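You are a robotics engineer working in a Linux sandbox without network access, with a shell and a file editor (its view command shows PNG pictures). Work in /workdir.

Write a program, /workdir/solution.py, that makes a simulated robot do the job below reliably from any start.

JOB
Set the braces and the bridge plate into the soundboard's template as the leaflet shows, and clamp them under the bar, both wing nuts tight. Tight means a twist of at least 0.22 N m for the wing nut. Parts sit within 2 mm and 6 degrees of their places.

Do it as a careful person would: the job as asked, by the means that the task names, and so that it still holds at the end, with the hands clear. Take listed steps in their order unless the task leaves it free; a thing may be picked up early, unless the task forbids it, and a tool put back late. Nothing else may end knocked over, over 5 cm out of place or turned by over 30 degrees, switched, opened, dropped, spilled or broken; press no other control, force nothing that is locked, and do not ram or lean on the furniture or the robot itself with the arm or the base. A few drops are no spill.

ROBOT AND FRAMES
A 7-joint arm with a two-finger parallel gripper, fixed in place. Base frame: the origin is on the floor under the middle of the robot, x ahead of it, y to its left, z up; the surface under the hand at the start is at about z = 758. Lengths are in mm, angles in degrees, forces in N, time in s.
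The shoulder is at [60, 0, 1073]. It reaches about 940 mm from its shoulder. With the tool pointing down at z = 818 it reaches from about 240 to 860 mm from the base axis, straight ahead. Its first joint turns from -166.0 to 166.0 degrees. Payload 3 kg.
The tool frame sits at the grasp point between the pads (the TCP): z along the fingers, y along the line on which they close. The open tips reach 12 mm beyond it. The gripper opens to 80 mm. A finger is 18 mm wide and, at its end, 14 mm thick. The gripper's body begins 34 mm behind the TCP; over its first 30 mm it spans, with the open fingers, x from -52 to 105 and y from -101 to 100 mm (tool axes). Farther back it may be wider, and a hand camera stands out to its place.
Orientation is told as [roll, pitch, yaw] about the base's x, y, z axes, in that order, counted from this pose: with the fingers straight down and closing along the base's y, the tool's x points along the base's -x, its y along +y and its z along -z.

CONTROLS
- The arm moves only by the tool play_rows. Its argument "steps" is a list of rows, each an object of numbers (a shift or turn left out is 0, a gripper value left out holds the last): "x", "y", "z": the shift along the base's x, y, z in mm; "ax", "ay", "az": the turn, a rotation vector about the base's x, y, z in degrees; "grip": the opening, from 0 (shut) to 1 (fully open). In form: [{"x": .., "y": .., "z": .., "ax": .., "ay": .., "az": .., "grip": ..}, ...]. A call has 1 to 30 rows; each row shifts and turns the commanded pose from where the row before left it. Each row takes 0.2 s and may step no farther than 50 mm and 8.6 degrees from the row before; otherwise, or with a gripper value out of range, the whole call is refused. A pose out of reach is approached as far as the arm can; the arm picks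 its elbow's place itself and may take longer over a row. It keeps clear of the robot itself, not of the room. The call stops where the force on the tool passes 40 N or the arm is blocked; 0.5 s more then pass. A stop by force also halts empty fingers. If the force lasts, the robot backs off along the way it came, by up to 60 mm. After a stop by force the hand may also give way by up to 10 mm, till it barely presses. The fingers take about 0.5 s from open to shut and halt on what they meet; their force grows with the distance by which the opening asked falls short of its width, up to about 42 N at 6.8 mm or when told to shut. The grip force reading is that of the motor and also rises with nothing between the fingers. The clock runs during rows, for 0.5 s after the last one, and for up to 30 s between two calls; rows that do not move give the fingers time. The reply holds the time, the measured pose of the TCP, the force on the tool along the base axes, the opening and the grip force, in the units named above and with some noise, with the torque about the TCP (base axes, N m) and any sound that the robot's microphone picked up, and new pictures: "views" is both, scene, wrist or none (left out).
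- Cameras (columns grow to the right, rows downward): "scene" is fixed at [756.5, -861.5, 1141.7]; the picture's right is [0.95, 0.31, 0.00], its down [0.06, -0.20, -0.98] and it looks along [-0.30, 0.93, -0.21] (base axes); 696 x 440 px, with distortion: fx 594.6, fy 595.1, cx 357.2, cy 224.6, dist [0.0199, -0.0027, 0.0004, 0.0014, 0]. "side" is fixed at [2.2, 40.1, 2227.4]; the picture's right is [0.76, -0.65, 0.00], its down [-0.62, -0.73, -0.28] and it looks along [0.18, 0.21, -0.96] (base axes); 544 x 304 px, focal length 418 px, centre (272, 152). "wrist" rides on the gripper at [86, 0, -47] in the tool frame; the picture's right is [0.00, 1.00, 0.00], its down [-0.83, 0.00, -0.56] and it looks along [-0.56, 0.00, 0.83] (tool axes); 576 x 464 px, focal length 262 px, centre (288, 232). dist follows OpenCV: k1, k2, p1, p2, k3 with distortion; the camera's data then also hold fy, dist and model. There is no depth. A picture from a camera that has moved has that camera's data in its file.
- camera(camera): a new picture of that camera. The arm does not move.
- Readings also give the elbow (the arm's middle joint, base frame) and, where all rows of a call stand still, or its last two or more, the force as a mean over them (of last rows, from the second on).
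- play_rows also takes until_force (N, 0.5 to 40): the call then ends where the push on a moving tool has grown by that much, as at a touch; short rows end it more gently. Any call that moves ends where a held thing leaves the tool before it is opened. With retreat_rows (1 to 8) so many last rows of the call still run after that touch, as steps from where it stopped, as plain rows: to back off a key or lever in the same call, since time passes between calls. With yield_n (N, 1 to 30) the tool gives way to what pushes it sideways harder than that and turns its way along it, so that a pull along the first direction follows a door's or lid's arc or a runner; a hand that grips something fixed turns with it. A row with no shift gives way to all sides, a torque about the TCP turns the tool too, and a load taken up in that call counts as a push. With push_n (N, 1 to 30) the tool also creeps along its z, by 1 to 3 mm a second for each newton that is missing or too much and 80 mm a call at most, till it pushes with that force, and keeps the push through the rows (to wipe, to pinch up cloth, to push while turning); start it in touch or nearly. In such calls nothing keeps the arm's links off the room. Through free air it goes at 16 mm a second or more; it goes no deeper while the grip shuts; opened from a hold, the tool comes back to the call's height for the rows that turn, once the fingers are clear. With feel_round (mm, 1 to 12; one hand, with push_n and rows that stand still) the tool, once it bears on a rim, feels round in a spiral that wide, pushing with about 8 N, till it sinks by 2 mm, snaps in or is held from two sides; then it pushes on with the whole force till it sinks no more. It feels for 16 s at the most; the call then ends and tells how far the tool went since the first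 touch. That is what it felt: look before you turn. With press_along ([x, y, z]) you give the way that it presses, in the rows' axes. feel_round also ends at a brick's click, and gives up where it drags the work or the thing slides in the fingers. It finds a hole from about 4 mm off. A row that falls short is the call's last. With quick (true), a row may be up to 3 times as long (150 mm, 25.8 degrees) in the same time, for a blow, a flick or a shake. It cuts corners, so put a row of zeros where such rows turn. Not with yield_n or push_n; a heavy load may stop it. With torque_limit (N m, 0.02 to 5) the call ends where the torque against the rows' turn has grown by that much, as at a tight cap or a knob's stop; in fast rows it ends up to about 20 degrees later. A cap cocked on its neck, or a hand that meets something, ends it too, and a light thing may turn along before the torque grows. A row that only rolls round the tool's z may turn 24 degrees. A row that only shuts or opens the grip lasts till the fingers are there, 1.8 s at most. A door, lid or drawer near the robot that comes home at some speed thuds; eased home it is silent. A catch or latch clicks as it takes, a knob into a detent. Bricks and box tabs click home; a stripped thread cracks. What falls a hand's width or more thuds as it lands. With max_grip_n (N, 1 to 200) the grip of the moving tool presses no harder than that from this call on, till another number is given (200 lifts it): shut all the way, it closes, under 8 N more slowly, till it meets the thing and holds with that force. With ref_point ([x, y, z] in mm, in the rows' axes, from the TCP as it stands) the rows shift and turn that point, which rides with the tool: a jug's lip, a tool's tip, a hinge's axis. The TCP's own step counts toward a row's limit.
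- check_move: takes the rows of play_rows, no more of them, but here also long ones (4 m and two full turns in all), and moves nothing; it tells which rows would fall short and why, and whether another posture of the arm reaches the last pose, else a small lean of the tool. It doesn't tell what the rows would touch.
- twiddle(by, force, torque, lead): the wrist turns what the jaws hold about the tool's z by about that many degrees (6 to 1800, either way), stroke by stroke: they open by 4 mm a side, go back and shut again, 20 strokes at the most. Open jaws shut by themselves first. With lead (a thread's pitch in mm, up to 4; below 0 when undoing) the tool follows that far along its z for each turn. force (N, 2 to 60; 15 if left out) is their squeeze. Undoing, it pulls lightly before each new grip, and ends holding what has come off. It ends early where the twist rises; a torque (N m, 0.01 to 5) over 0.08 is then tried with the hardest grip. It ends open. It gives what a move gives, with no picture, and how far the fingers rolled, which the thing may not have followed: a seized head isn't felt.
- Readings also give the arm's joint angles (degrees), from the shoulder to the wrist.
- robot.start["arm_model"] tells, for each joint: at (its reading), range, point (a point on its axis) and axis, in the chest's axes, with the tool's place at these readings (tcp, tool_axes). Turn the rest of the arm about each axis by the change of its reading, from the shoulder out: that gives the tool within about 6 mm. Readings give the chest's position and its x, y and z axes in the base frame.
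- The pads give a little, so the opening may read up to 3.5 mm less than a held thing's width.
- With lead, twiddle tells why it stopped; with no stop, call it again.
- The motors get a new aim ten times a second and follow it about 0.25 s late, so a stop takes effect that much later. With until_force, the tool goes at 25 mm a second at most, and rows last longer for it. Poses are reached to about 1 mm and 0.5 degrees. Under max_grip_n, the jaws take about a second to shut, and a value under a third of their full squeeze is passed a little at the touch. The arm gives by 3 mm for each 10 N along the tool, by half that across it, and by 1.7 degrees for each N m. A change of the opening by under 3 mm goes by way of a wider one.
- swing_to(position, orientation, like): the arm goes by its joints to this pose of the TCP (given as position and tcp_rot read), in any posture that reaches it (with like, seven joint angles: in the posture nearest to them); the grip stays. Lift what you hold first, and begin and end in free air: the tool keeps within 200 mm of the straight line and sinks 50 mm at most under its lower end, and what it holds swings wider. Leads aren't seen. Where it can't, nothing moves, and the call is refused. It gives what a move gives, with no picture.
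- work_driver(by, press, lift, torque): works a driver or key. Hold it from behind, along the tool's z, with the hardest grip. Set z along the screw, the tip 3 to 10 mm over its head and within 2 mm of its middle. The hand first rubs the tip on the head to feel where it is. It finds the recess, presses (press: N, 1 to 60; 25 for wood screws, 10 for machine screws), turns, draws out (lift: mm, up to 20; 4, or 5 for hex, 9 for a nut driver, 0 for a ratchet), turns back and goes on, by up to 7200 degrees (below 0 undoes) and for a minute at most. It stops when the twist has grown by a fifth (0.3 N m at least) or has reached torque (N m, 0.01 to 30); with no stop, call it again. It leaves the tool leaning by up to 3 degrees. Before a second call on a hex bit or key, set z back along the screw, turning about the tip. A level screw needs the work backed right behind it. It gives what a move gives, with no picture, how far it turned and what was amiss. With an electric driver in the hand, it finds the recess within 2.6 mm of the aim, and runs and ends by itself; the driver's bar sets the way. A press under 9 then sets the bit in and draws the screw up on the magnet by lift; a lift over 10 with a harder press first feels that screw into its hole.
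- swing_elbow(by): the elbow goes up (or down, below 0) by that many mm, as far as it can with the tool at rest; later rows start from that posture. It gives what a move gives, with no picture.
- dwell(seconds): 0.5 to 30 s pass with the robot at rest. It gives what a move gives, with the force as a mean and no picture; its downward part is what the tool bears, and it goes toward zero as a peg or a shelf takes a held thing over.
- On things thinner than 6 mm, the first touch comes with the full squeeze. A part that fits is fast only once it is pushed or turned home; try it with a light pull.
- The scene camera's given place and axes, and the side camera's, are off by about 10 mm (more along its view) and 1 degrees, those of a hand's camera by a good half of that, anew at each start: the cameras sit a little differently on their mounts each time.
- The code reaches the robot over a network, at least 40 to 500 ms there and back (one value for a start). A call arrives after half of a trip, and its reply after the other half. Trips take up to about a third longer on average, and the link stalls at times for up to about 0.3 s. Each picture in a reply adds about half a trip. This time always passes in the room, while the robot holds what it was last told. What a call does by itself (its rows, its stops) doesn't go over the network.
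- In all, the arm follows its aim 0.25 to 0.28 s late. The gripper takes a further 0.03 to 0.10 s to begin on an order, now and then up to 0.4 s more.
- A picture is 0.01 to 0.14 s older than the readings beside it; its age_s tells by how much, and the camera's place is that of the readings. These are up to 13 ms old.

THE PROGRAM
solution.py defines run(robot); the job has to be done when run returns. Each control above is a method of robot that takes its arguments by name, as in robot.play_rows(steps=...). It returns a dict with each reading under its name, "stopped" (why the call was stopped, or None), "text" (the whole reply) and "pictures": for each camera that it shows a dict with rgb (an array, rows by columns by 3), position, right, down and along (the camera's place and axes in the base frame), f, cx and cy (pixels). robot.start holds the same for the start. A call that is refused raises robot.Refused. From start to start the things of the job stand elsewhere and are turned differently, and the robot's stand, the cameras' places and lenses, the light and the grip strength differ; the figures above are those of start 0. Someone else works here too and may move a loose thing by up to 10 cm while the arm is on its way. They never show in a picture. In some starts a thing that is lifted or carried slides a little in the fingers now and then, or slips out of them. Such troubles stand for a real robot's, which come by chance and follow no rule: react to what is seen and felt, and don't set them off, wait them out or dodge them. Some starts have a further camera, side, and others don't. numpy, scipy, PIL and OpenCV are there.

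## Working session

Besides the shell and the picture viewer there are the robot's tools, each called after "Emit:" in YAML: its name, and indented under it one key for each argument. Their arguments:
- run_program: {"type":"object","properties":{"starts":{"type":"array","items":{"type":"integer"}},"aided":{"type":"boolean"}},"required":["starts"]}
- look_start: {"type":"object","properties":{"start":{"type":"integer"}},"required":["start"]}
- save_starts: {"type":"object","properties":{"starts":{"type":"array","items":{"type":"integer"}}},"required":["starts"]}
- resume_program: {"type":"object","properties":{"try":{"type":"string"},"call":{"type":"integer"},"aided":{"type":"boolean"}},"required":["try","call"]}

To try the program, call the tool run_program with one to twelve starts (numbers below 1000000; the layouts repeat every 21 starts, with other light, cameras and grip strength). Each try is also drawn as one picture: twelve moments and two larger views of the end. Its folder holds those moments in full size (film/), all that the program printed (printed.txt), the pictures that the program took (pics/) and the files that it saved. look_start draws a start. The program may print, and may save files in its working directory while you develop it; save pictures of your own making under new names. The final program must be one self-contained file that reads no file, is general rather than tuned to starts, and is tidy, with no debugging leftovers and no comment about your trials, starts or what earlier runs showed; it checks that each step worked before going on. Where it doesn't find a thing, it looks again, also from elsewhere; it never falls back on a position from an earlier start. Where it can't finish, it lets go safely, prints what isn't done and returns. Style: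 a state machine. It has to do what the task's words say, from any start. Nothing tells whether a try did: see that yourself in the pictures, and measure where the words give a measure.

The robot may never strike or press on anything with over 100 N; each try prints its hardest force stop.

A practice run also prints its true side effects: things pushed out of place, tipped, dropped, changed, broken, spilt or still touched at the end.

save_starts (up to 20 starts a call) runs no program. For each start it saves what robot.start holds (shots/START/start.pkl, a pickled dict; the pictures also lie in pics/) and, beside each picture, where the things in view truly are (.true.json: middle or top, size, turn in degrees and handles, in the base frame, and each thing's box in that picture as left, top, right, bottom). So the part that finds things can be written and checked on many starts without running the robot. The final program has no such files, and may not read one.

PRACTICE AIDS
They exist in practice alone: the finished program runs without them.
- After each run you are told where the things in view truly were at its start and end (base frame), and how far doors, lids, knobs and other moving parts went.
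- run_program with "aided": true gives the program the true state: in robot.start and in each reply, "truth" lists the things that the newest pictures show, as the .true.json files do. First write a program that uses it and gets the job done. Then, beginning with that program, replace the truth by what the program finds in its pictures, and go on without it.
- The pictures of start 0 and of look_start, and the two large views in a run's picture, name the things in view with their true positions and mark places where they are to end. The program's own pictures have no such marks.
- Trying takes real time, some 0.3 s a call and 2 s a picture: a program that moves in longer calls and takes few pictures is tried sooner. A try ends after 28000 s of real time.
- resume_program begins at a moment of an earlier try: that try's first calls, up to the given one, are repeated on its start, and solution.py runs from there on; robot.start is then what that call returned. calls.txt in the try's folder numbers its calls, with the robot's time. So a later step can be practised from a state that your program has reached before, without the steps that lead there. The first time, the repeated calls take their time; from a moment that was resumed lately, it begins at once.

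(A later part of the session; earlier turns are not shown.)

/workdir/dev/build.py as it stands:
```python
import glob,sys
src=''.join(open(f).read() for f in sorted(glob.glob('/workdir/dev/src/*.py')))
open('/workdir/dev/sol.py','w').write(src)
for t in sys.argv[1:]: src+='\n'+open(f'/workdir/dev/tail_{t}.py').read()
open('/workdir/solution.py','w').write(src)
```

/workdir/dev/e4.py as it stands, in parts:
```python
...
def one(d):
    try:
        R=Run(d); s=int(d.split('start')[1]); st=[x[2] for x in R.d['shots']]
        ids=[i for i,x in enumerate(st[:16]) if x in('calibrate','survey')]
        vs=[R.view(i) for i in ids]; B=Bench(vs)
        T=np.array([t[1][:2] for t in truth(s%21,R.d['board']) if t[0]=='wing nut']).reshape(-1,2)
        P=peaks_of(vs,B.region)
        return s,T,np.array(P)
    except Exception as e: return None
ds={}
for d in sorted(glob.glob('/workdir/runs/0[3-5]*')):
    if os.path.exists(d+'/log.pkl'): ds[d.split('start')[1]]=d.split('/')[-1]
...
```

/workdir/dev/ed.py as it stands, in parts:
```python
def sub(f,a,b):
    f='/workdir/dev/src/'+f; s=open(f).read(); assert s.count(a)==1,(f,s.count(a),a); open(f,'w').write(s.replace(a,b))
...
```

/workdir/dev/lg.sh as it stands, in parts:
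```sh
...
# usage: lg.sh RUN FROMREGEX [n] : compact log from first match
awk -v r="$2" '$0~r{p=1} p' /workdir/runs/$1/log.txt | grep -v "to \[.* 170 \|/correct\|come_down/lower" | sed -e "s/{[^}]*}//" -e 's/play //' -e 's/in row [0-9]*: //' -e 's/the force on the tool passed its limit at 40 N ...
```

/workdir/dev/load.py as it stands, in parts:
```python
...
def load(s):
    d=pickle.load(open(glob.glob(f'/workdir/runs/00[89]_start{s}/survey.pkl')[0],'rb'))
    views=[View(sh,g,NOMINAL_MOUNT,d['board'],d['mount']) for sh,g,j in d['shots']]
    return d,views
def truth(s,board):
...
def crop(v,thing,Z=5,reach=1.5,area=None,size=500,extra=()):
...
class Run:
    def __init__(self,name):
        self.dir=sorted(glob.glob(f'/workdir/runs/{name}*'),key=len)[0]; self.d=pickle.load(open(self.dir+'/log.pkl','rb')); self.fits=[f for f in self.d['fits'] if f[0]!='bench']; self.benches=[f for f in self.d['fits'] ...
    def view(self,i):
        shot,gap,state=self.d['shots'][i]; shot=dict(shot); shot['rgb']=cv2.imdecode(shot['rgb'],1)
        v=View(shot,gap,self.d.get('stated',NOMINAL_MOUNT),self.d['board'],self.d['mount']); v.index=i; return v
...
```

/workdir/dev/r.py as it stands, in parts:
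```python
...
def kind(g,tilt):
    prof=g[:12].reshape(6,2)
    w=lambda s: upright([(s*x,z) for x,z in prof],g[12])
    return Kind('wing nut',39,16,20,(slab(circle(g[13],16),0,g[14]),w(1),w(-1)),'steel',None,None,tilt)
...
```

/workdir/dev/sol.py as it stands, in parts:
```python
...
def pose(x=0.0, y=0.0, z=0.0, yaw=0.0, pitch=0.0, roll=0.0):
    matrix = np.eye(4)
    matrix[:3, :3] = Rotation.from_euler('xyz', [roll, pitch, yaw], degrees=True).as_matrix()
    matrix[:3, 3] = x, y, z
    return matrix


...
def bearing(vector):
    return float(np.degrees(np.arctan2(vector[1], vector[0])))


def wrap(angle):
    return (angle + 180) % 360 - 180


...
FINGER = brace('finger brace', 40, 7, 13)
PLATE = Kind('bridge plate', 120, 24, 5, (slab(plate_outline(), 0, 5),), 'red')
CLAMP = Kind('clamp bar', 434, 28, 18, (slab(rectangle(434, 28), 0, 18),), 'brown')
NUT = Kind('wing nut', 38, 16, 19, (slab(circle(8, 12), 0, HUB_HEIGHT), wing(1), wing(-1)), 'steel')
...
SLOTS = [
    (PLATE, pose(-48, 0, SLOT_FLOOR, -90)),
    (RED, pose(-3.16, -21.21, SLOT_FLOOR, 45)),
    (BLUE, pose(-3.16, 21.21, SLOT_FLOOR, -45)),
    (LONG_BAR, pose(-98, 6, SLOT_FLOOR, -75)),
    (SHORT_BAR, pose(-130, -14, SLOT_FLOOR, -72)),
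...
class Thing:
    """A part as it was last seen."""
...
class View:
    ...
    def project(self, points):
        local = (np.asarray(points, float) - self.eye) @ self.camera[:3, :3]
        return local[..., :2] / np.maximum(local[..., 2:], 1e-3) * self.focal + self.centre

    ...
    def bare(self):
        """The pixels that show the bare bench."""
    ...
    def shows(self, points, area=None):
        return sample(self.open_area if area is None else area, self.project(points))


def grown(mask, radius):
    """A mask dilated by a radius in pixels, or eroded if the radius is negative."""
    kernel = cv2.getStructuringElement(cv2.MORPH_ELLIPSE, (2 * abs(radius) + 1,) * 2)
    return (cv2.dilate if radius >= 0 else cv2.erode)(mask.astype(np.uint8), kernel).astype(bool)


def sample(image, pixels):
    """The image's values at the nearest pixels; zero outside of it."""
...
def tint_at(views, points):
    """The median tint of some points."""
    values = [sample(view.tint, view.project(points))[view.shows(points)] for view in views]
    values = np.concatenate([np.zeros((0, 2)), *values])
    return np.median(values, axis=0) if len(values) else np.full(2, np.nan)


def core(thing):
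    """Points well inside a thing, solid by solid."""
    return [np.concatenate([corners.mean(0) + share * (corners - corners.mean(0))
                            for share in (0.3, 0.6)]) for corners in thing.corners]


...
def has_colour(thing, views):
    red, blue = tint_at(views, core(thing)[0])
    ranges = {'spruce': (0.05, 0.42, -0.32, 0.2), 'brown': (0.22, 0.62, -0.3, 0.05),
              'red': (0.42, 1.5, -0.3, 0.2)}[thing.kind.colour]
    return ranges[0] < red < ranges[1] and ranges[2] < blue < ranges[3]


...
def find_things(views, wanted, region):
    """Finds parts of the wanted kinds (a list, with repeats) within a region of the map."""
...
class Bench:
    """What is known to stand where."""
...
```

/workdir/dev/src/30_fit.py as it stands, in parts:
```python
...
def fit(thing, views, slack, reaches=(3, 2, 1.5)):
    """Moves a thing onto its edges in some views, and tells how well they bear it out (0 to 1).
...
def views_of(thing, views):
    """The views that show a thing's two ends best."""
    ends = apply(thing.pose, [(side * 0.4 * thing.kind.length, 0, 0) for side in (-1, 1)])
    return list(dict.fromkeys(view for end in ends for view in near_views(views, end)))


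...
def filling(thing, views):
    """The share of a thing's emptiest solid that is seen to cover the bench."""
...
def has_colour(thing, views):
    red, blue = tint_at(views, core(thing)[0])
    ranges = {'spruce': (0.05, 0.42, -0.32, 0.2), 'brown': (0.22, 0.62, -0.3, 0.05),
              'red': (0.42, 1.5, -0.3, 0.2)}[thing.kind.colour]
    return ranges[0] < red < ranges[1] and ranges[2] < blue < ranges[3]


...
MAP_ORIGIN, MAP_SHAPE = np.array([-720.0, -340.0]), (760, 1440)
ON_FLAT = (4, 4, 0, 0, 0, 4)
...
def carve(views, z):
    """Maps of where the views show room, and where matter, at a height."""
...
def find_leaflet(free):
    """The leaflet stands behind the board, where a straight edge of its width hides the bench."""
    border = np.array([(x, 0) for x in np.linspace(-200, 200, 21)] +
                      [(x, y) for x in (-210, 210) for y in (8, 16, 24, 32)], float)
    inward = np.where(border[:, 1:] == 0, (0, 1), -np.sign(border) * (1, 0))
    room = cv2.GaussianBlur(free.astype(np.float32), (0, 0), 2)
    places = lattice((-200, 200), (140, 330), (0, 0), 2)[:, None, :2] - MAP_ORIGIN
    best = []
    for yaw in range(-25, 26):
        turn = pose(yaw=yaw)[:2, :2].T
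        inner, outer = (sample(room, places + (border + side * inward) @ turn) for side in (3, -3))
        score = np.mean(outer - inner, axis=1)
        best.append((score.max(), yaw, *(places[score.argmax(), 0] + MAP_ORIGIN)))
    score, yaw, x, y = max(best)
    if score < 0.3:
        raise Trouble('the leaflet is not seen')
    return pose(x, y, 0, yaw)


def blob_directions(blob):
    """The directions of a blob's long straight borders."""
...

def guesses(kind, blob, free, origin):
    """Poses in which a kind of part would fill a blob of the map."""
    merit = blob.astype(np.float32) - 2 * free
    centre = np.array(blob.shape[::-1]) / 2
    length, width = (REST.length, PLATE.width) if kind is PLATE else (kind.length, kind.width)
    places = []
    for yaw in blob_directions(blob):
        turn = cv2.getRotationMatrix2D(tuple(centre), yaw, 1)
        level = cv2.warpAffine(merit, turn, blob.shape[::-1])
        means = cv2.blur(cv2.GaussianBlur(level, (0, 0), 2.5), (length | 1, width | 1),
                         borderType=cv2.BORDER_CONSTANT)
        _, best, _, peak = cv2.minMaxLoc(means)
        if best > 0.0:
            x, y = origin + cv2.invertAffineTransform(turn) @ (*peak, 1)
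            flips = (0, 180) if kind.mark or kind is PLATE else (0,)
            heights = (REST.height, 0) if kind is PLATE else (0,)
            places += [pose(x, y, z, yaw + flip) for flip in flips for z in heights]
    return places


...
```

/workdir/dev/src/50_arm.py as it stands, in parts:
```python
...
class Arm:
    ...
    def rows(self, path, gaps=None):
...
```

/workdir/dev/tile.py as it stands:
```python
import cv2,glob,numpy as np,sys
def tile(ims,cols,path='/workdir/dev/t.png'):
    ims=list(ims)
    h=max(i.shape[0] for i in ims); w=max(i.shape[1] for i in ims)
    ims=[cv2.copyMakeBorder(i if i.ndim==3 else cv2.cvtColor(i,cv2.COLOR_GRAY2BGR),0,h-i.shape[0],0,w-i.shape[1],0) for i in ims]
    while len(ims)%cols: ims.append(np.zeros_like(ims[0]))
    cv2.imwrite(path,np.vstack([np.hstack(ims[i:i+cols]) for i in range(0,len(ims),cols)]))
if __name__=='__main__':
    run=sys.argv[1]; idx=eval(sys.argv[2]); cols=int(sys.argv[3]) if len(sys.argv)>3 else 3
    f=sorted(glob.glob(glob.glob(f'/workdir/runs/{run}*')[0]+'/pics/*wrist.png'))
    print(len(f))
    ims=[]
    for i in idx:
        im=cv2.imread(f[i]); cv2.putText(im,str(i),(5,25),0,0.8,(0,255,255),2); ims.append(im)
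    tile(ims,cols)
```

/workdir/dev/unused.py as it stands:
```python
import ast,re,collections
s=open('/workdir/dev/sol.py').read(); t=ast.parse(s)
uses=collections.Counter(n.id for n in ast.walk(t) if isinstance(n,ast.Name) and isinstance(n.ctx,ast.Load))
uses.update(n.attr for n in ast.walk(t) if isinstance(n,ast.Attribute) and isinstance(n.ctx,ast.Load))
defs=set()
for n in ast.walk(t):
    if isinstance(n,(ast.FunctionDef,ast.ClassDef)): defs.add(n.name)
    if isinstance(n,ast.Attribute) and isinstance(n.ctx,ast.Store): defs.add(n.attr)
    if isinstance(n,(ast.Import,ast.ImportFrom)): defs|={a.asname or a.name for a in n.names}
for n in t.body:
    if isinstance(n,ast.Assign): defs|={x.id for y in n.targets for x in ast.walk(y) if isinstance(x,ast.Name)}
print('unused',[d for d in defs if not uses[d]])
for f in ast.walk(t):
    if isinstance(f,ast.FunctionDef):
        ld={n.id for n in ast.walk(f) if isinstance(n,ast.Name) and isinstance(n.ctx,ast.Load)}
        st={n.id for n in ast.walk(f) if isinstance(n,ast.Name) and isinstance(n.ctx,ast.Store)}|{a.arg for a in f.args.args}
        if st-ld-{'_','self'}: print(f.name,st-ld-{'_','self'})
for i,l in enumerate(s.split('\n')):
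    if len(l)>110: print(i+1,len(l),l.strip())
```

```bash
cd /workdir && grep "loose" runs/056_start257/log.txt | head -3 | grep -o "('finger'[^)]*)\|cpu [0-9]*" | tr '\n' ' '; cd dev; python3 build.py log x17; cat > e6.py <<'E'
from load import *
R=Run('056_start257')
vs0=[R.view(i) for i in range(1,13)]; B=Bench(vs0)
vs=[R.view(i) for i in range(14,25)]
wanted=[k for k,_ in SLOTS]+[CLAMP,NUT,NUT]
import sol
f0=sol.fit
def f(t,v,*a):
    o=f0(t,v,*a)
    if t.kind is FINGER and o[1]>0.2: print('  ',o[0].pose[:2,3].round(),round(bearing(o[0].pose[:3,0])),round(o[1],2),has_colour(o[0],v),tint_at(v,core(o[0])[0]).round(2))
    return o
sol.fit=f
print([(t.kind.name[:6],*t.pose[:2,3].round()) for t in find_things(vs,wanted,B.region) if t.kind in(FINGER,NUT)])
E
python3 e6.py | sed 's/np.float64//g'
```

```text
('finger', 336, 25, 0, -5) ('finger', 482, 15, 0, -19) ('finger', 495, -52, 0, 4) ('finger', 502, -99, 0, 29) cpu 12 ('finger', 482, 15, 0, -18) ('finger', 336, 25, 0, -5) ('finger', 495, -51, 0, 4) cpu 11 ('finger', 502, -99, 0, 29) cpu 6    [495. -51.] 4 0.91 False [0.03 0.11]
   [482.  15.] -18 0.93 False [0.03 0.06]
   [336.  25.] -5 0.93 False [0.03 0.05]
   [-270.  235.] 81 0.45 True [ 0.25 -0.15]
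   [-270.  235.] 81 0.42 True [ 0.26 -0.15]
   [-267.  262.] 80 0.53 False [ 0.63 -0.09]
   [393. 155.] 48 0.28 False [0.03 0.07]
[('wing n', (278.0), (48.0)), ('wing n', (403.0), (-216.0)), ('finger', (482.0), (15.0)), ('finger', (336.0), (25.0)), ('finger', (495.0), (-51.0))]
```

```bash
cd /workdir/dev && cat > e7.py <<'E'
from load import *
R=Run('056_start257')
vs=[R.view(i) for i in range(14,25)]
t=Thing(FINGER,pose(502,-99,0,29)); rows=[]
use=[v for v in vs if v.shows(core(t)[0]).any()][:5]
for v in use:
    a=crop(v,t,Z=5,size=300); keep=v.rgb.copy(); v.bare; v.lab
    v.rgb=np.where(v.bare[...,None],np.uint8([0,90,0]),keep); b=crop(v,t,Z=5,size=300); v.rgb=keep
    rows.append(np.vstack([a,b]))
    print(v.index,np.median(sample(keep,v.project(core(t)[0])),axis=0),tint_at([v],core(t)[0]).round(2))
cv2.imwrite('t.png',np.hstack(rows)); print(filling(t,views_of(t,vs)),fit(t,views_of(t,vs),ON_FLAT)[1])
free,filled=carve(vs,3); c=(np.array([502,-99])-MAP_ORIGIN).astype(int); print(filled[c[1]-25:c[1]+25,c[0]-25:c[0]+25].sum())
E
python3 e7.py
```

```text
14 [255.  255.  224.5] [0.02 0.13]
15 [255.  249.5 178. ] [ 0.06 -0.02]
16 [255. 255. 213.] [0.02 0.08]
17 [220.5 196.  141. ] [ 0.11 -0.06]
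0.9444444444444444 0.9168982082536042
257
```

View /workdir/dev/t.png

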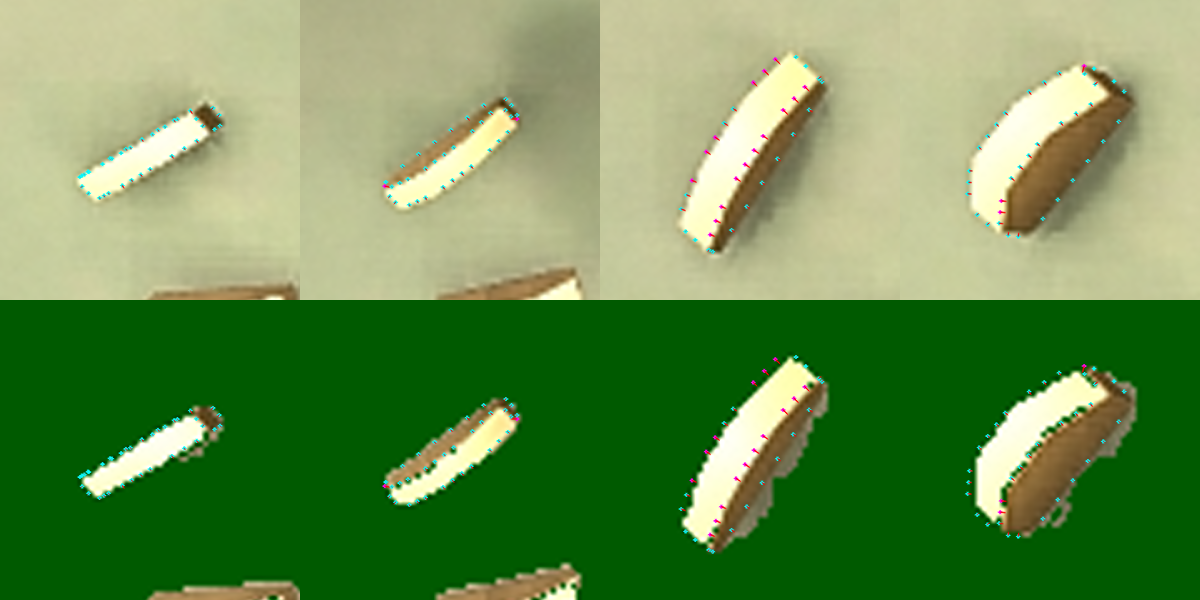

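```bash
cd /workdir/dev && cat > e8.py <<'E'
from load import *
import os,re,inspect as I,time
from multiprocessing import Pool
exec(I.getsource(sol.guesses).replace('if best > 0.0:','if best > -0.6:').replace('places += [pose','BEST.extend([best]*len(flips)*len(heights)); places += [pose').replace('def guesses','def g2'))
BEST=[]
def one(a):
    d,ids=a
    R=Run(d); s=int(d.split('start')[1]); st=[x[2] for x in R.d['shots']]
    ids0=[i for i,x in enumerate(st[:14]) if x in('calibrate','survey')]
    vs=[R.view(i) for i in ids0]; B=Bench(vs)
    if ids: vs=[R.view(i) for i in ids]
    T=truth(s%21,R.d['board']); rows=[]; cur={}
    def g(kind,*a):
        BEST.clear(); P=g2(kind,*a)
        for p,b in zip(P,BEST): cur[p.tobytes()]=b
        return P
    def f(t,v,*a):
        o=fit0(t,v,*a)
        if t.kind is not NUT:
            p=o[0].pose; true=any(n==t.kind.name and norm(c[:2]-p[:2,3])<4 and abs(wrap(2*(y+90*(t.kind is PLATE)-bearing(p[:3,0]))))<10 for n,c,y,_ in T)
            rows.append((s,t.kind.name[:6],*p[:2,3].round(),true,cur[t.pose.tobytes()],o[1],*tint_at(v,core(o[0])[0])))
        return o
    sol.guesses=g; sol.fit=f; t0=time.process_time()
    things=find_things(vs,[k for k,_ in SLOTS]+[CLAMP,NUT,NUT],B.region)
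    good=sum(any(n==t.kind.name and norm(c[:2]-t.pose[:2,3])<4 for n,c,y,_ in T) for t in things)
    return s,rows,good,len(things),time.process_time()-t0
fit0=sol.fit
ds={}
for d in sorted(glob.glob('/workdir/runs/0[3-5]*')):
    if os.path.exists(d+'/log.pkl'): ds[d.split('start')[1]]=(d.split('/')[-1],None)
with Pool(2) as p: res=p.map(one,list(ds.values())+[('056_start257',list(range(14,25)))])
pickle.dump(res,open('/tmp/parts.pkl','wb'))
print([(r[0],r[2],r[3]) for r in res if r[2]!=14],'cpu',np.mean([r[4] for r in res]),max(r[4] for r in res))
E
time python3 e8.py
```

```text
[(257, 13, 13)] cpu 10.200063651288458 15.106124705000013
real	6m9.054s
user	10m49.886s
sys	0m12.036s
```

```bash
cd /workdir/dev && cat > e9.py <<'E'
import pickle,numpy as np,collections
np.set_printoptions(precision=2,suppress=True,linewidth=200)
res=pickle.load(open('/tmp/parts.pkl','rb'))
by=collections.defaultdict(list); fa=collections.defaultdict(list)
for s,rows,*_ in res:
    best={}
    for r in rows:
        if r[4]:
            k=(r[1],round(r[2]/12),round(r[3]/12)) if r[1]=='finger' else r[1]
            if k not in best or r[6]>best[k][6]: best[k]=r
        else: fa[r[1]].append(r)
    for r in best.values(): by[r[1]].append(r)
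for k,v in by.items():
    A=np.array([r[5:] for r in v]); F=sorted(fa[k],key=lambda r:-r[6])
    print(k,len(v),'best',np.sort(A[:,0])[:3],'sup',np.sort(A[:,1])[:3],'red',A[:,2].min().round(2),A[:,2].max().round(2),'blue',A[:,3].min().round(2),A[:,3].max().round(2))
    print('    false',[(r[0],int(r[2]),int(r[3]),*[round(float(x),2) for x in r[5:8]]) for r in F[:3]])
print([r[2:] for r in res[-1][1] if r[1]=='finger' and r[2]>450])
E
python3 e9.py | sed 's/np.float64//g;s/np.float32//g' | cut -c1-330
```

```text
clamp  52 best [0.78 0.8  0.81] sup [0.48 0.5  0.56] red 0.26 0.47 blue -0.14 -0.08
    false [(237, -398, -175, 0.11, 0.1, 0.39), (237, 23, -416, 0.02, 0.1, 0.16), (226, -184, -408, -0.02, 0.1, 0.15)]
wide s 52 best [0.35 0.55 0.58] sup [0.59 0.69 0.81] red 0.09 0.3 blue -0.18 -0.08
    false [(29, -238, 6, 0.81, 0.32, 0.23), (251, -278, -46, 0.68, 0.29, 0.22), (251, -276, -47, 0.36, 0.27, 0.21)]
finger 207 best [0.02 0.04 0.04] sup [0.62 0.63 0.66] red 0.03 0.29 blue -0.19 0.14
    false [(230, -248, -118, 0.94, 0.55, 0.28), (251, -248, -117, 0.95, 0.54, 0.26), (257, -267, 263, 0.96, 0.53, 0.39)]
red-ma 52 best [0.78 0.79 0.8 ] sup [0.65 0.67 0.68] red 0.11 0.3 blue -0.17 0.01
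    false [(257, -252, 313, 0.09, 0.19, 0.72), (229, -305, -12, 0.37, 0.06, 0.23), (31, -251, 93, 0.12, 0.06, 0.24)]
blue-m 52 best [0.76 0.78 0.8 ] sup [0.7  0.72 0.79] red 0.09 0.28 blue -0.14 0.06
    false [(212, -266, 184, 0.05, 0.14, 0.24), (231, -273, 146, 0.05, 0.07, 0.03)]
short  52 best [0.38 0.45 0.47] sup [0.76 0.78 0.8 ] red 0.02 0.25 blue -0.18 0.16
    false [(251, -276, -68, 0.7, 0.85, 0.23), (188, -250, -84, 0.87, 0.81, 0.21), (250, -340, 16, 0.78, 0.73, 0.25)]
flat n 52 best [0.1  0.53 0.63] sup [0.86 0.87 0.92] red 0.02 0.26 blue -0.12 0.2
    false [(256, 107, 301, 0.38, 0.41, 0.16), (117, -462, 80, 0.6, 0.31, 0.27), (241, 366, 251, 0.66, 0.23, 0.23)]
long t 52 best [0.7  0.72 0.74] sup [0.71 0.76 0.77] red 0.21 0.31 blue -0.22 -0.07
    false [(230, -276, -51, 0.81, 0.89, 0.26), (244, -252, -60, 0.87, 0.86, 0.17), (251, -459, -143, 0.63, 0.8, 0.29)]
bridge 52 best [0.97 0.97 0.97] sup [0.65 0.68 0.7 ] red 0.51 0.86 blue -0.08 0.04
    false [(225, 280, -220, 0.97, 0.34, 0.47), (211, -464, 93, 0.92, 0.34, 0.27), (138, -199, 369, 0.27, 0.32, 0.19)]
[((495.0), (-51.0), True, 0.02473767288029194, 0.9148080120510913, (0.026232361793518066), (0.11350846290588379)), ((611.0), (41.0), False, 1.0000001192092896, 0.025691287291677953, (0.3813502788543701), (-0.031523942947387695)), ((595.0), (82.0), False, 0.9902763962745667, 0.17066641561815687, (0.24131464958190918), (0.07893681
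```

```bash
cd /workdir/dev && cat > e7.py <<'E'
from load import *
R=Run('056_start257')
B=Bench([R.view(i) for i in range(1,13)])
vs=[R.view(i) for i in range(14,25)]
free,filled=carve(vs,3); c=(np.array([502,-99])-MAP_ORIGIN).astype(int)
op=cv2.morphologyEx((filled & B.region).astype(np.uint8), cv2.MORPH_OPEN, np.ones((2, 2)))
n,labels,stats,_=cv2.connectedComponentsWithStats(grown(op,1).astype(np.uint8))
i=labels[c[1],c[0]]; print(i,stats[i])
left, top, width, height, area = stats[i]
size = int(np.hypot(width, height)) + 24
corner = np.array([left + (width - size) // 2, top + (height - size) // 2]); shift = np.c_[np.eye(2), -corner]
blob, room = (cv2.warpAffine(mask.astype(np.uint8), shift, (size, size)) for mask in (labels == i, free))
print(blob_directions(blob))
import inspect as I
exec(I.getsource(sol.guesses).replace('if best > 0.0:','print(yaw,best)\n        if best > -0.6:'))
for p in guesses(FINGER,blob,room,MAP_ORIGIN+corner):
    t=Thing(FINGER,p); near=views_of(t,vs); print(p[:2,3],bearing(p[:3,0]),filling(t,near),fit(t,near,ON_FLAT)[1])
E
python3 e7.py; python3 -c "
import pickle; res=pickle.load(open('/tmp/parts.pkl','rb')); print([[round(float(x),2) for x in r[2:]] for r in res[-1][1] if r[1]=='finger' and 450<r[2]<560])"
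```

```text
9 [1203  232   38   22  332]
[30.256431579589844]
30.256431579589844 -0.06513664126396179
[ 489.44308171 -143.31627136] 30.256431579589844 0.0 0.0
[[495.0, -51.0, 1.0, 0.02, 0.91, 0.03, 0.11], [482.0, 15.0, 1.0, 0.04, 0.93, 0.03, 0.06]]
```

```bash
cd /workdir && python3 - <<'E'
import sys; sys.path.insert(0,'dev')
from ed import *
sub('30_fit.py','merit = blob.astype(np.float32) - 2 * free','merit = np.float32(np.where(blob, 1, -2.0 * free))')
sub('30_fit.py',"'spruce': (0.05, 0.42, -0.32, 0.2)","'spruce': (-0.05, 0.42, -0.32, 0.3)")
E
python3 dev/build.py log x17; cd dev; sed -i "s/'if best > -0.6:'/'if best > 0.0:'/" e8.py; timeout 570 python3 e8.py
```

```text
[] cpu 13.638310503576921 21.241413341999987
```

```bash
cd /workdir/dev; python3 e9.py | sed 's/np.float64//g;s/np.float32//g' | cut -c1-200 | head -18
```

```text
clamp  52 best [0.85 0.87 0.88] sup [0.48 0.5  0.56] red 0.26 0.47 blue -0.14 -0.08
    false [(237, 23, -416, 0.02, 0.1, 0.16), (225, 314, -422, 0.04, 0.09, 0.16), (175, 182, 29, 0.0, 0.07, 0.16)]
wide s 52 best [0.47 0.67 0.67] sup [0.59 0.69 0.81] red 0.09 0.3 blue -0.18 -0.08
    false [(230, -276, -46, 0.71, 0.25, 0.25), (255, -262, -35, 0.41, 0.24, 0.26), (244, -303, -61, 0.8, 0.23, 0.2)]
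finger 208 best [0.23 0.31 0.34] sup [0.62 0.63 0.66] red 0.03 0.29 blue -0.19 0.14
    false [(251, -248, -118, 0.97, 0.55, 0.26), (257, -266, 268, 0.97, 0.54, 0.27), (257, -267, 263, 0.99, 0.53, 0.39)]
red-ma 52 best [0.87 0.88 0.89] sup [0.61 0.67 0.68] red 0.11 0.3 blue -0.17 0.01
    false [(257, -252, 312, 0.14, 0.19, 0.64), (236, -277, 176, 0.45, 0.15, 0.27), (229, -305, -12, 0.51, 0.06, 0.23)]
blue-m 52 best [0.86 0.87 0.89] sup [0.7  0.72 0.79] red 0.09 0.28 blue -0.14 0.06
    false [(212, -266, 184, 0.12, 0.14, 0.24), (221, -338, 62, 0.4, 0.12, 0.24), (240, -323, -77, 0.41, 0.08, 0.23)]
short  52 best [0.6  0.65 0.67] sup [0.76 0.78 0.8 ] red 0.02 0.25 blue -0.18 0.16
    false [(251, -276, -68, 0.8, 0.85, 0.23), (188, -250, -84, 0.92, 0.81, 0.21), (250, -340, 17, 0.86, 0.71, 0.26)]
flat n 52 best [0.37 0.62 0.72] sup [0.86 0.87 0.9 ] red 0.02 0.26 blue -0.12 0.2
    false [(256, 107, 301, 0.45, 0.41, 0.16), (117, -462, 80, 0.71, 0.35, 0.28), (241, 366, 251, 0.76, 0.23, 0.23)]
long t 52 best [0.82 0.83 0.86] sup [0.71 0.76 0.77] red 0.21 0.31 blue -0.22 -0.07
    false [(244, -252, -60, 0.93, 0.86, 0.17), (227, -259, -122, 0.92, 0.84, 0.25), (230, -276, -50, 0.89, 0.69, 0.26)]
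bridge 52 best [0.98 0.98 0.98] sup [0.65 0.68 0.7 ] red 0.51 0.86 blue -0.08 0.04
    false [(138, -200, 370, 0.28, 0.36, 0.19), (211, -462, 93, 0.95, 0.35, 0.27), (211, -462, 93, 0.95, 0.29, 0.27)]
```

```bash
cd /workdir && python3 dev/build.py log && python3 dev/unused.py; wc -l solution.py dev/src/*.py
```

```text
unused ['__init__']
  2260 solution.py
   312 dev/src/10_model.py
   242 dev/src/20_view.py
   288 dev/src/30_fit.py
   109 dev/src/35_trace.py
   504 dev/src/40_plan.py
   136 dev/src/50_arm.py
   605 dev/src/60_job.py
  4456 total
```

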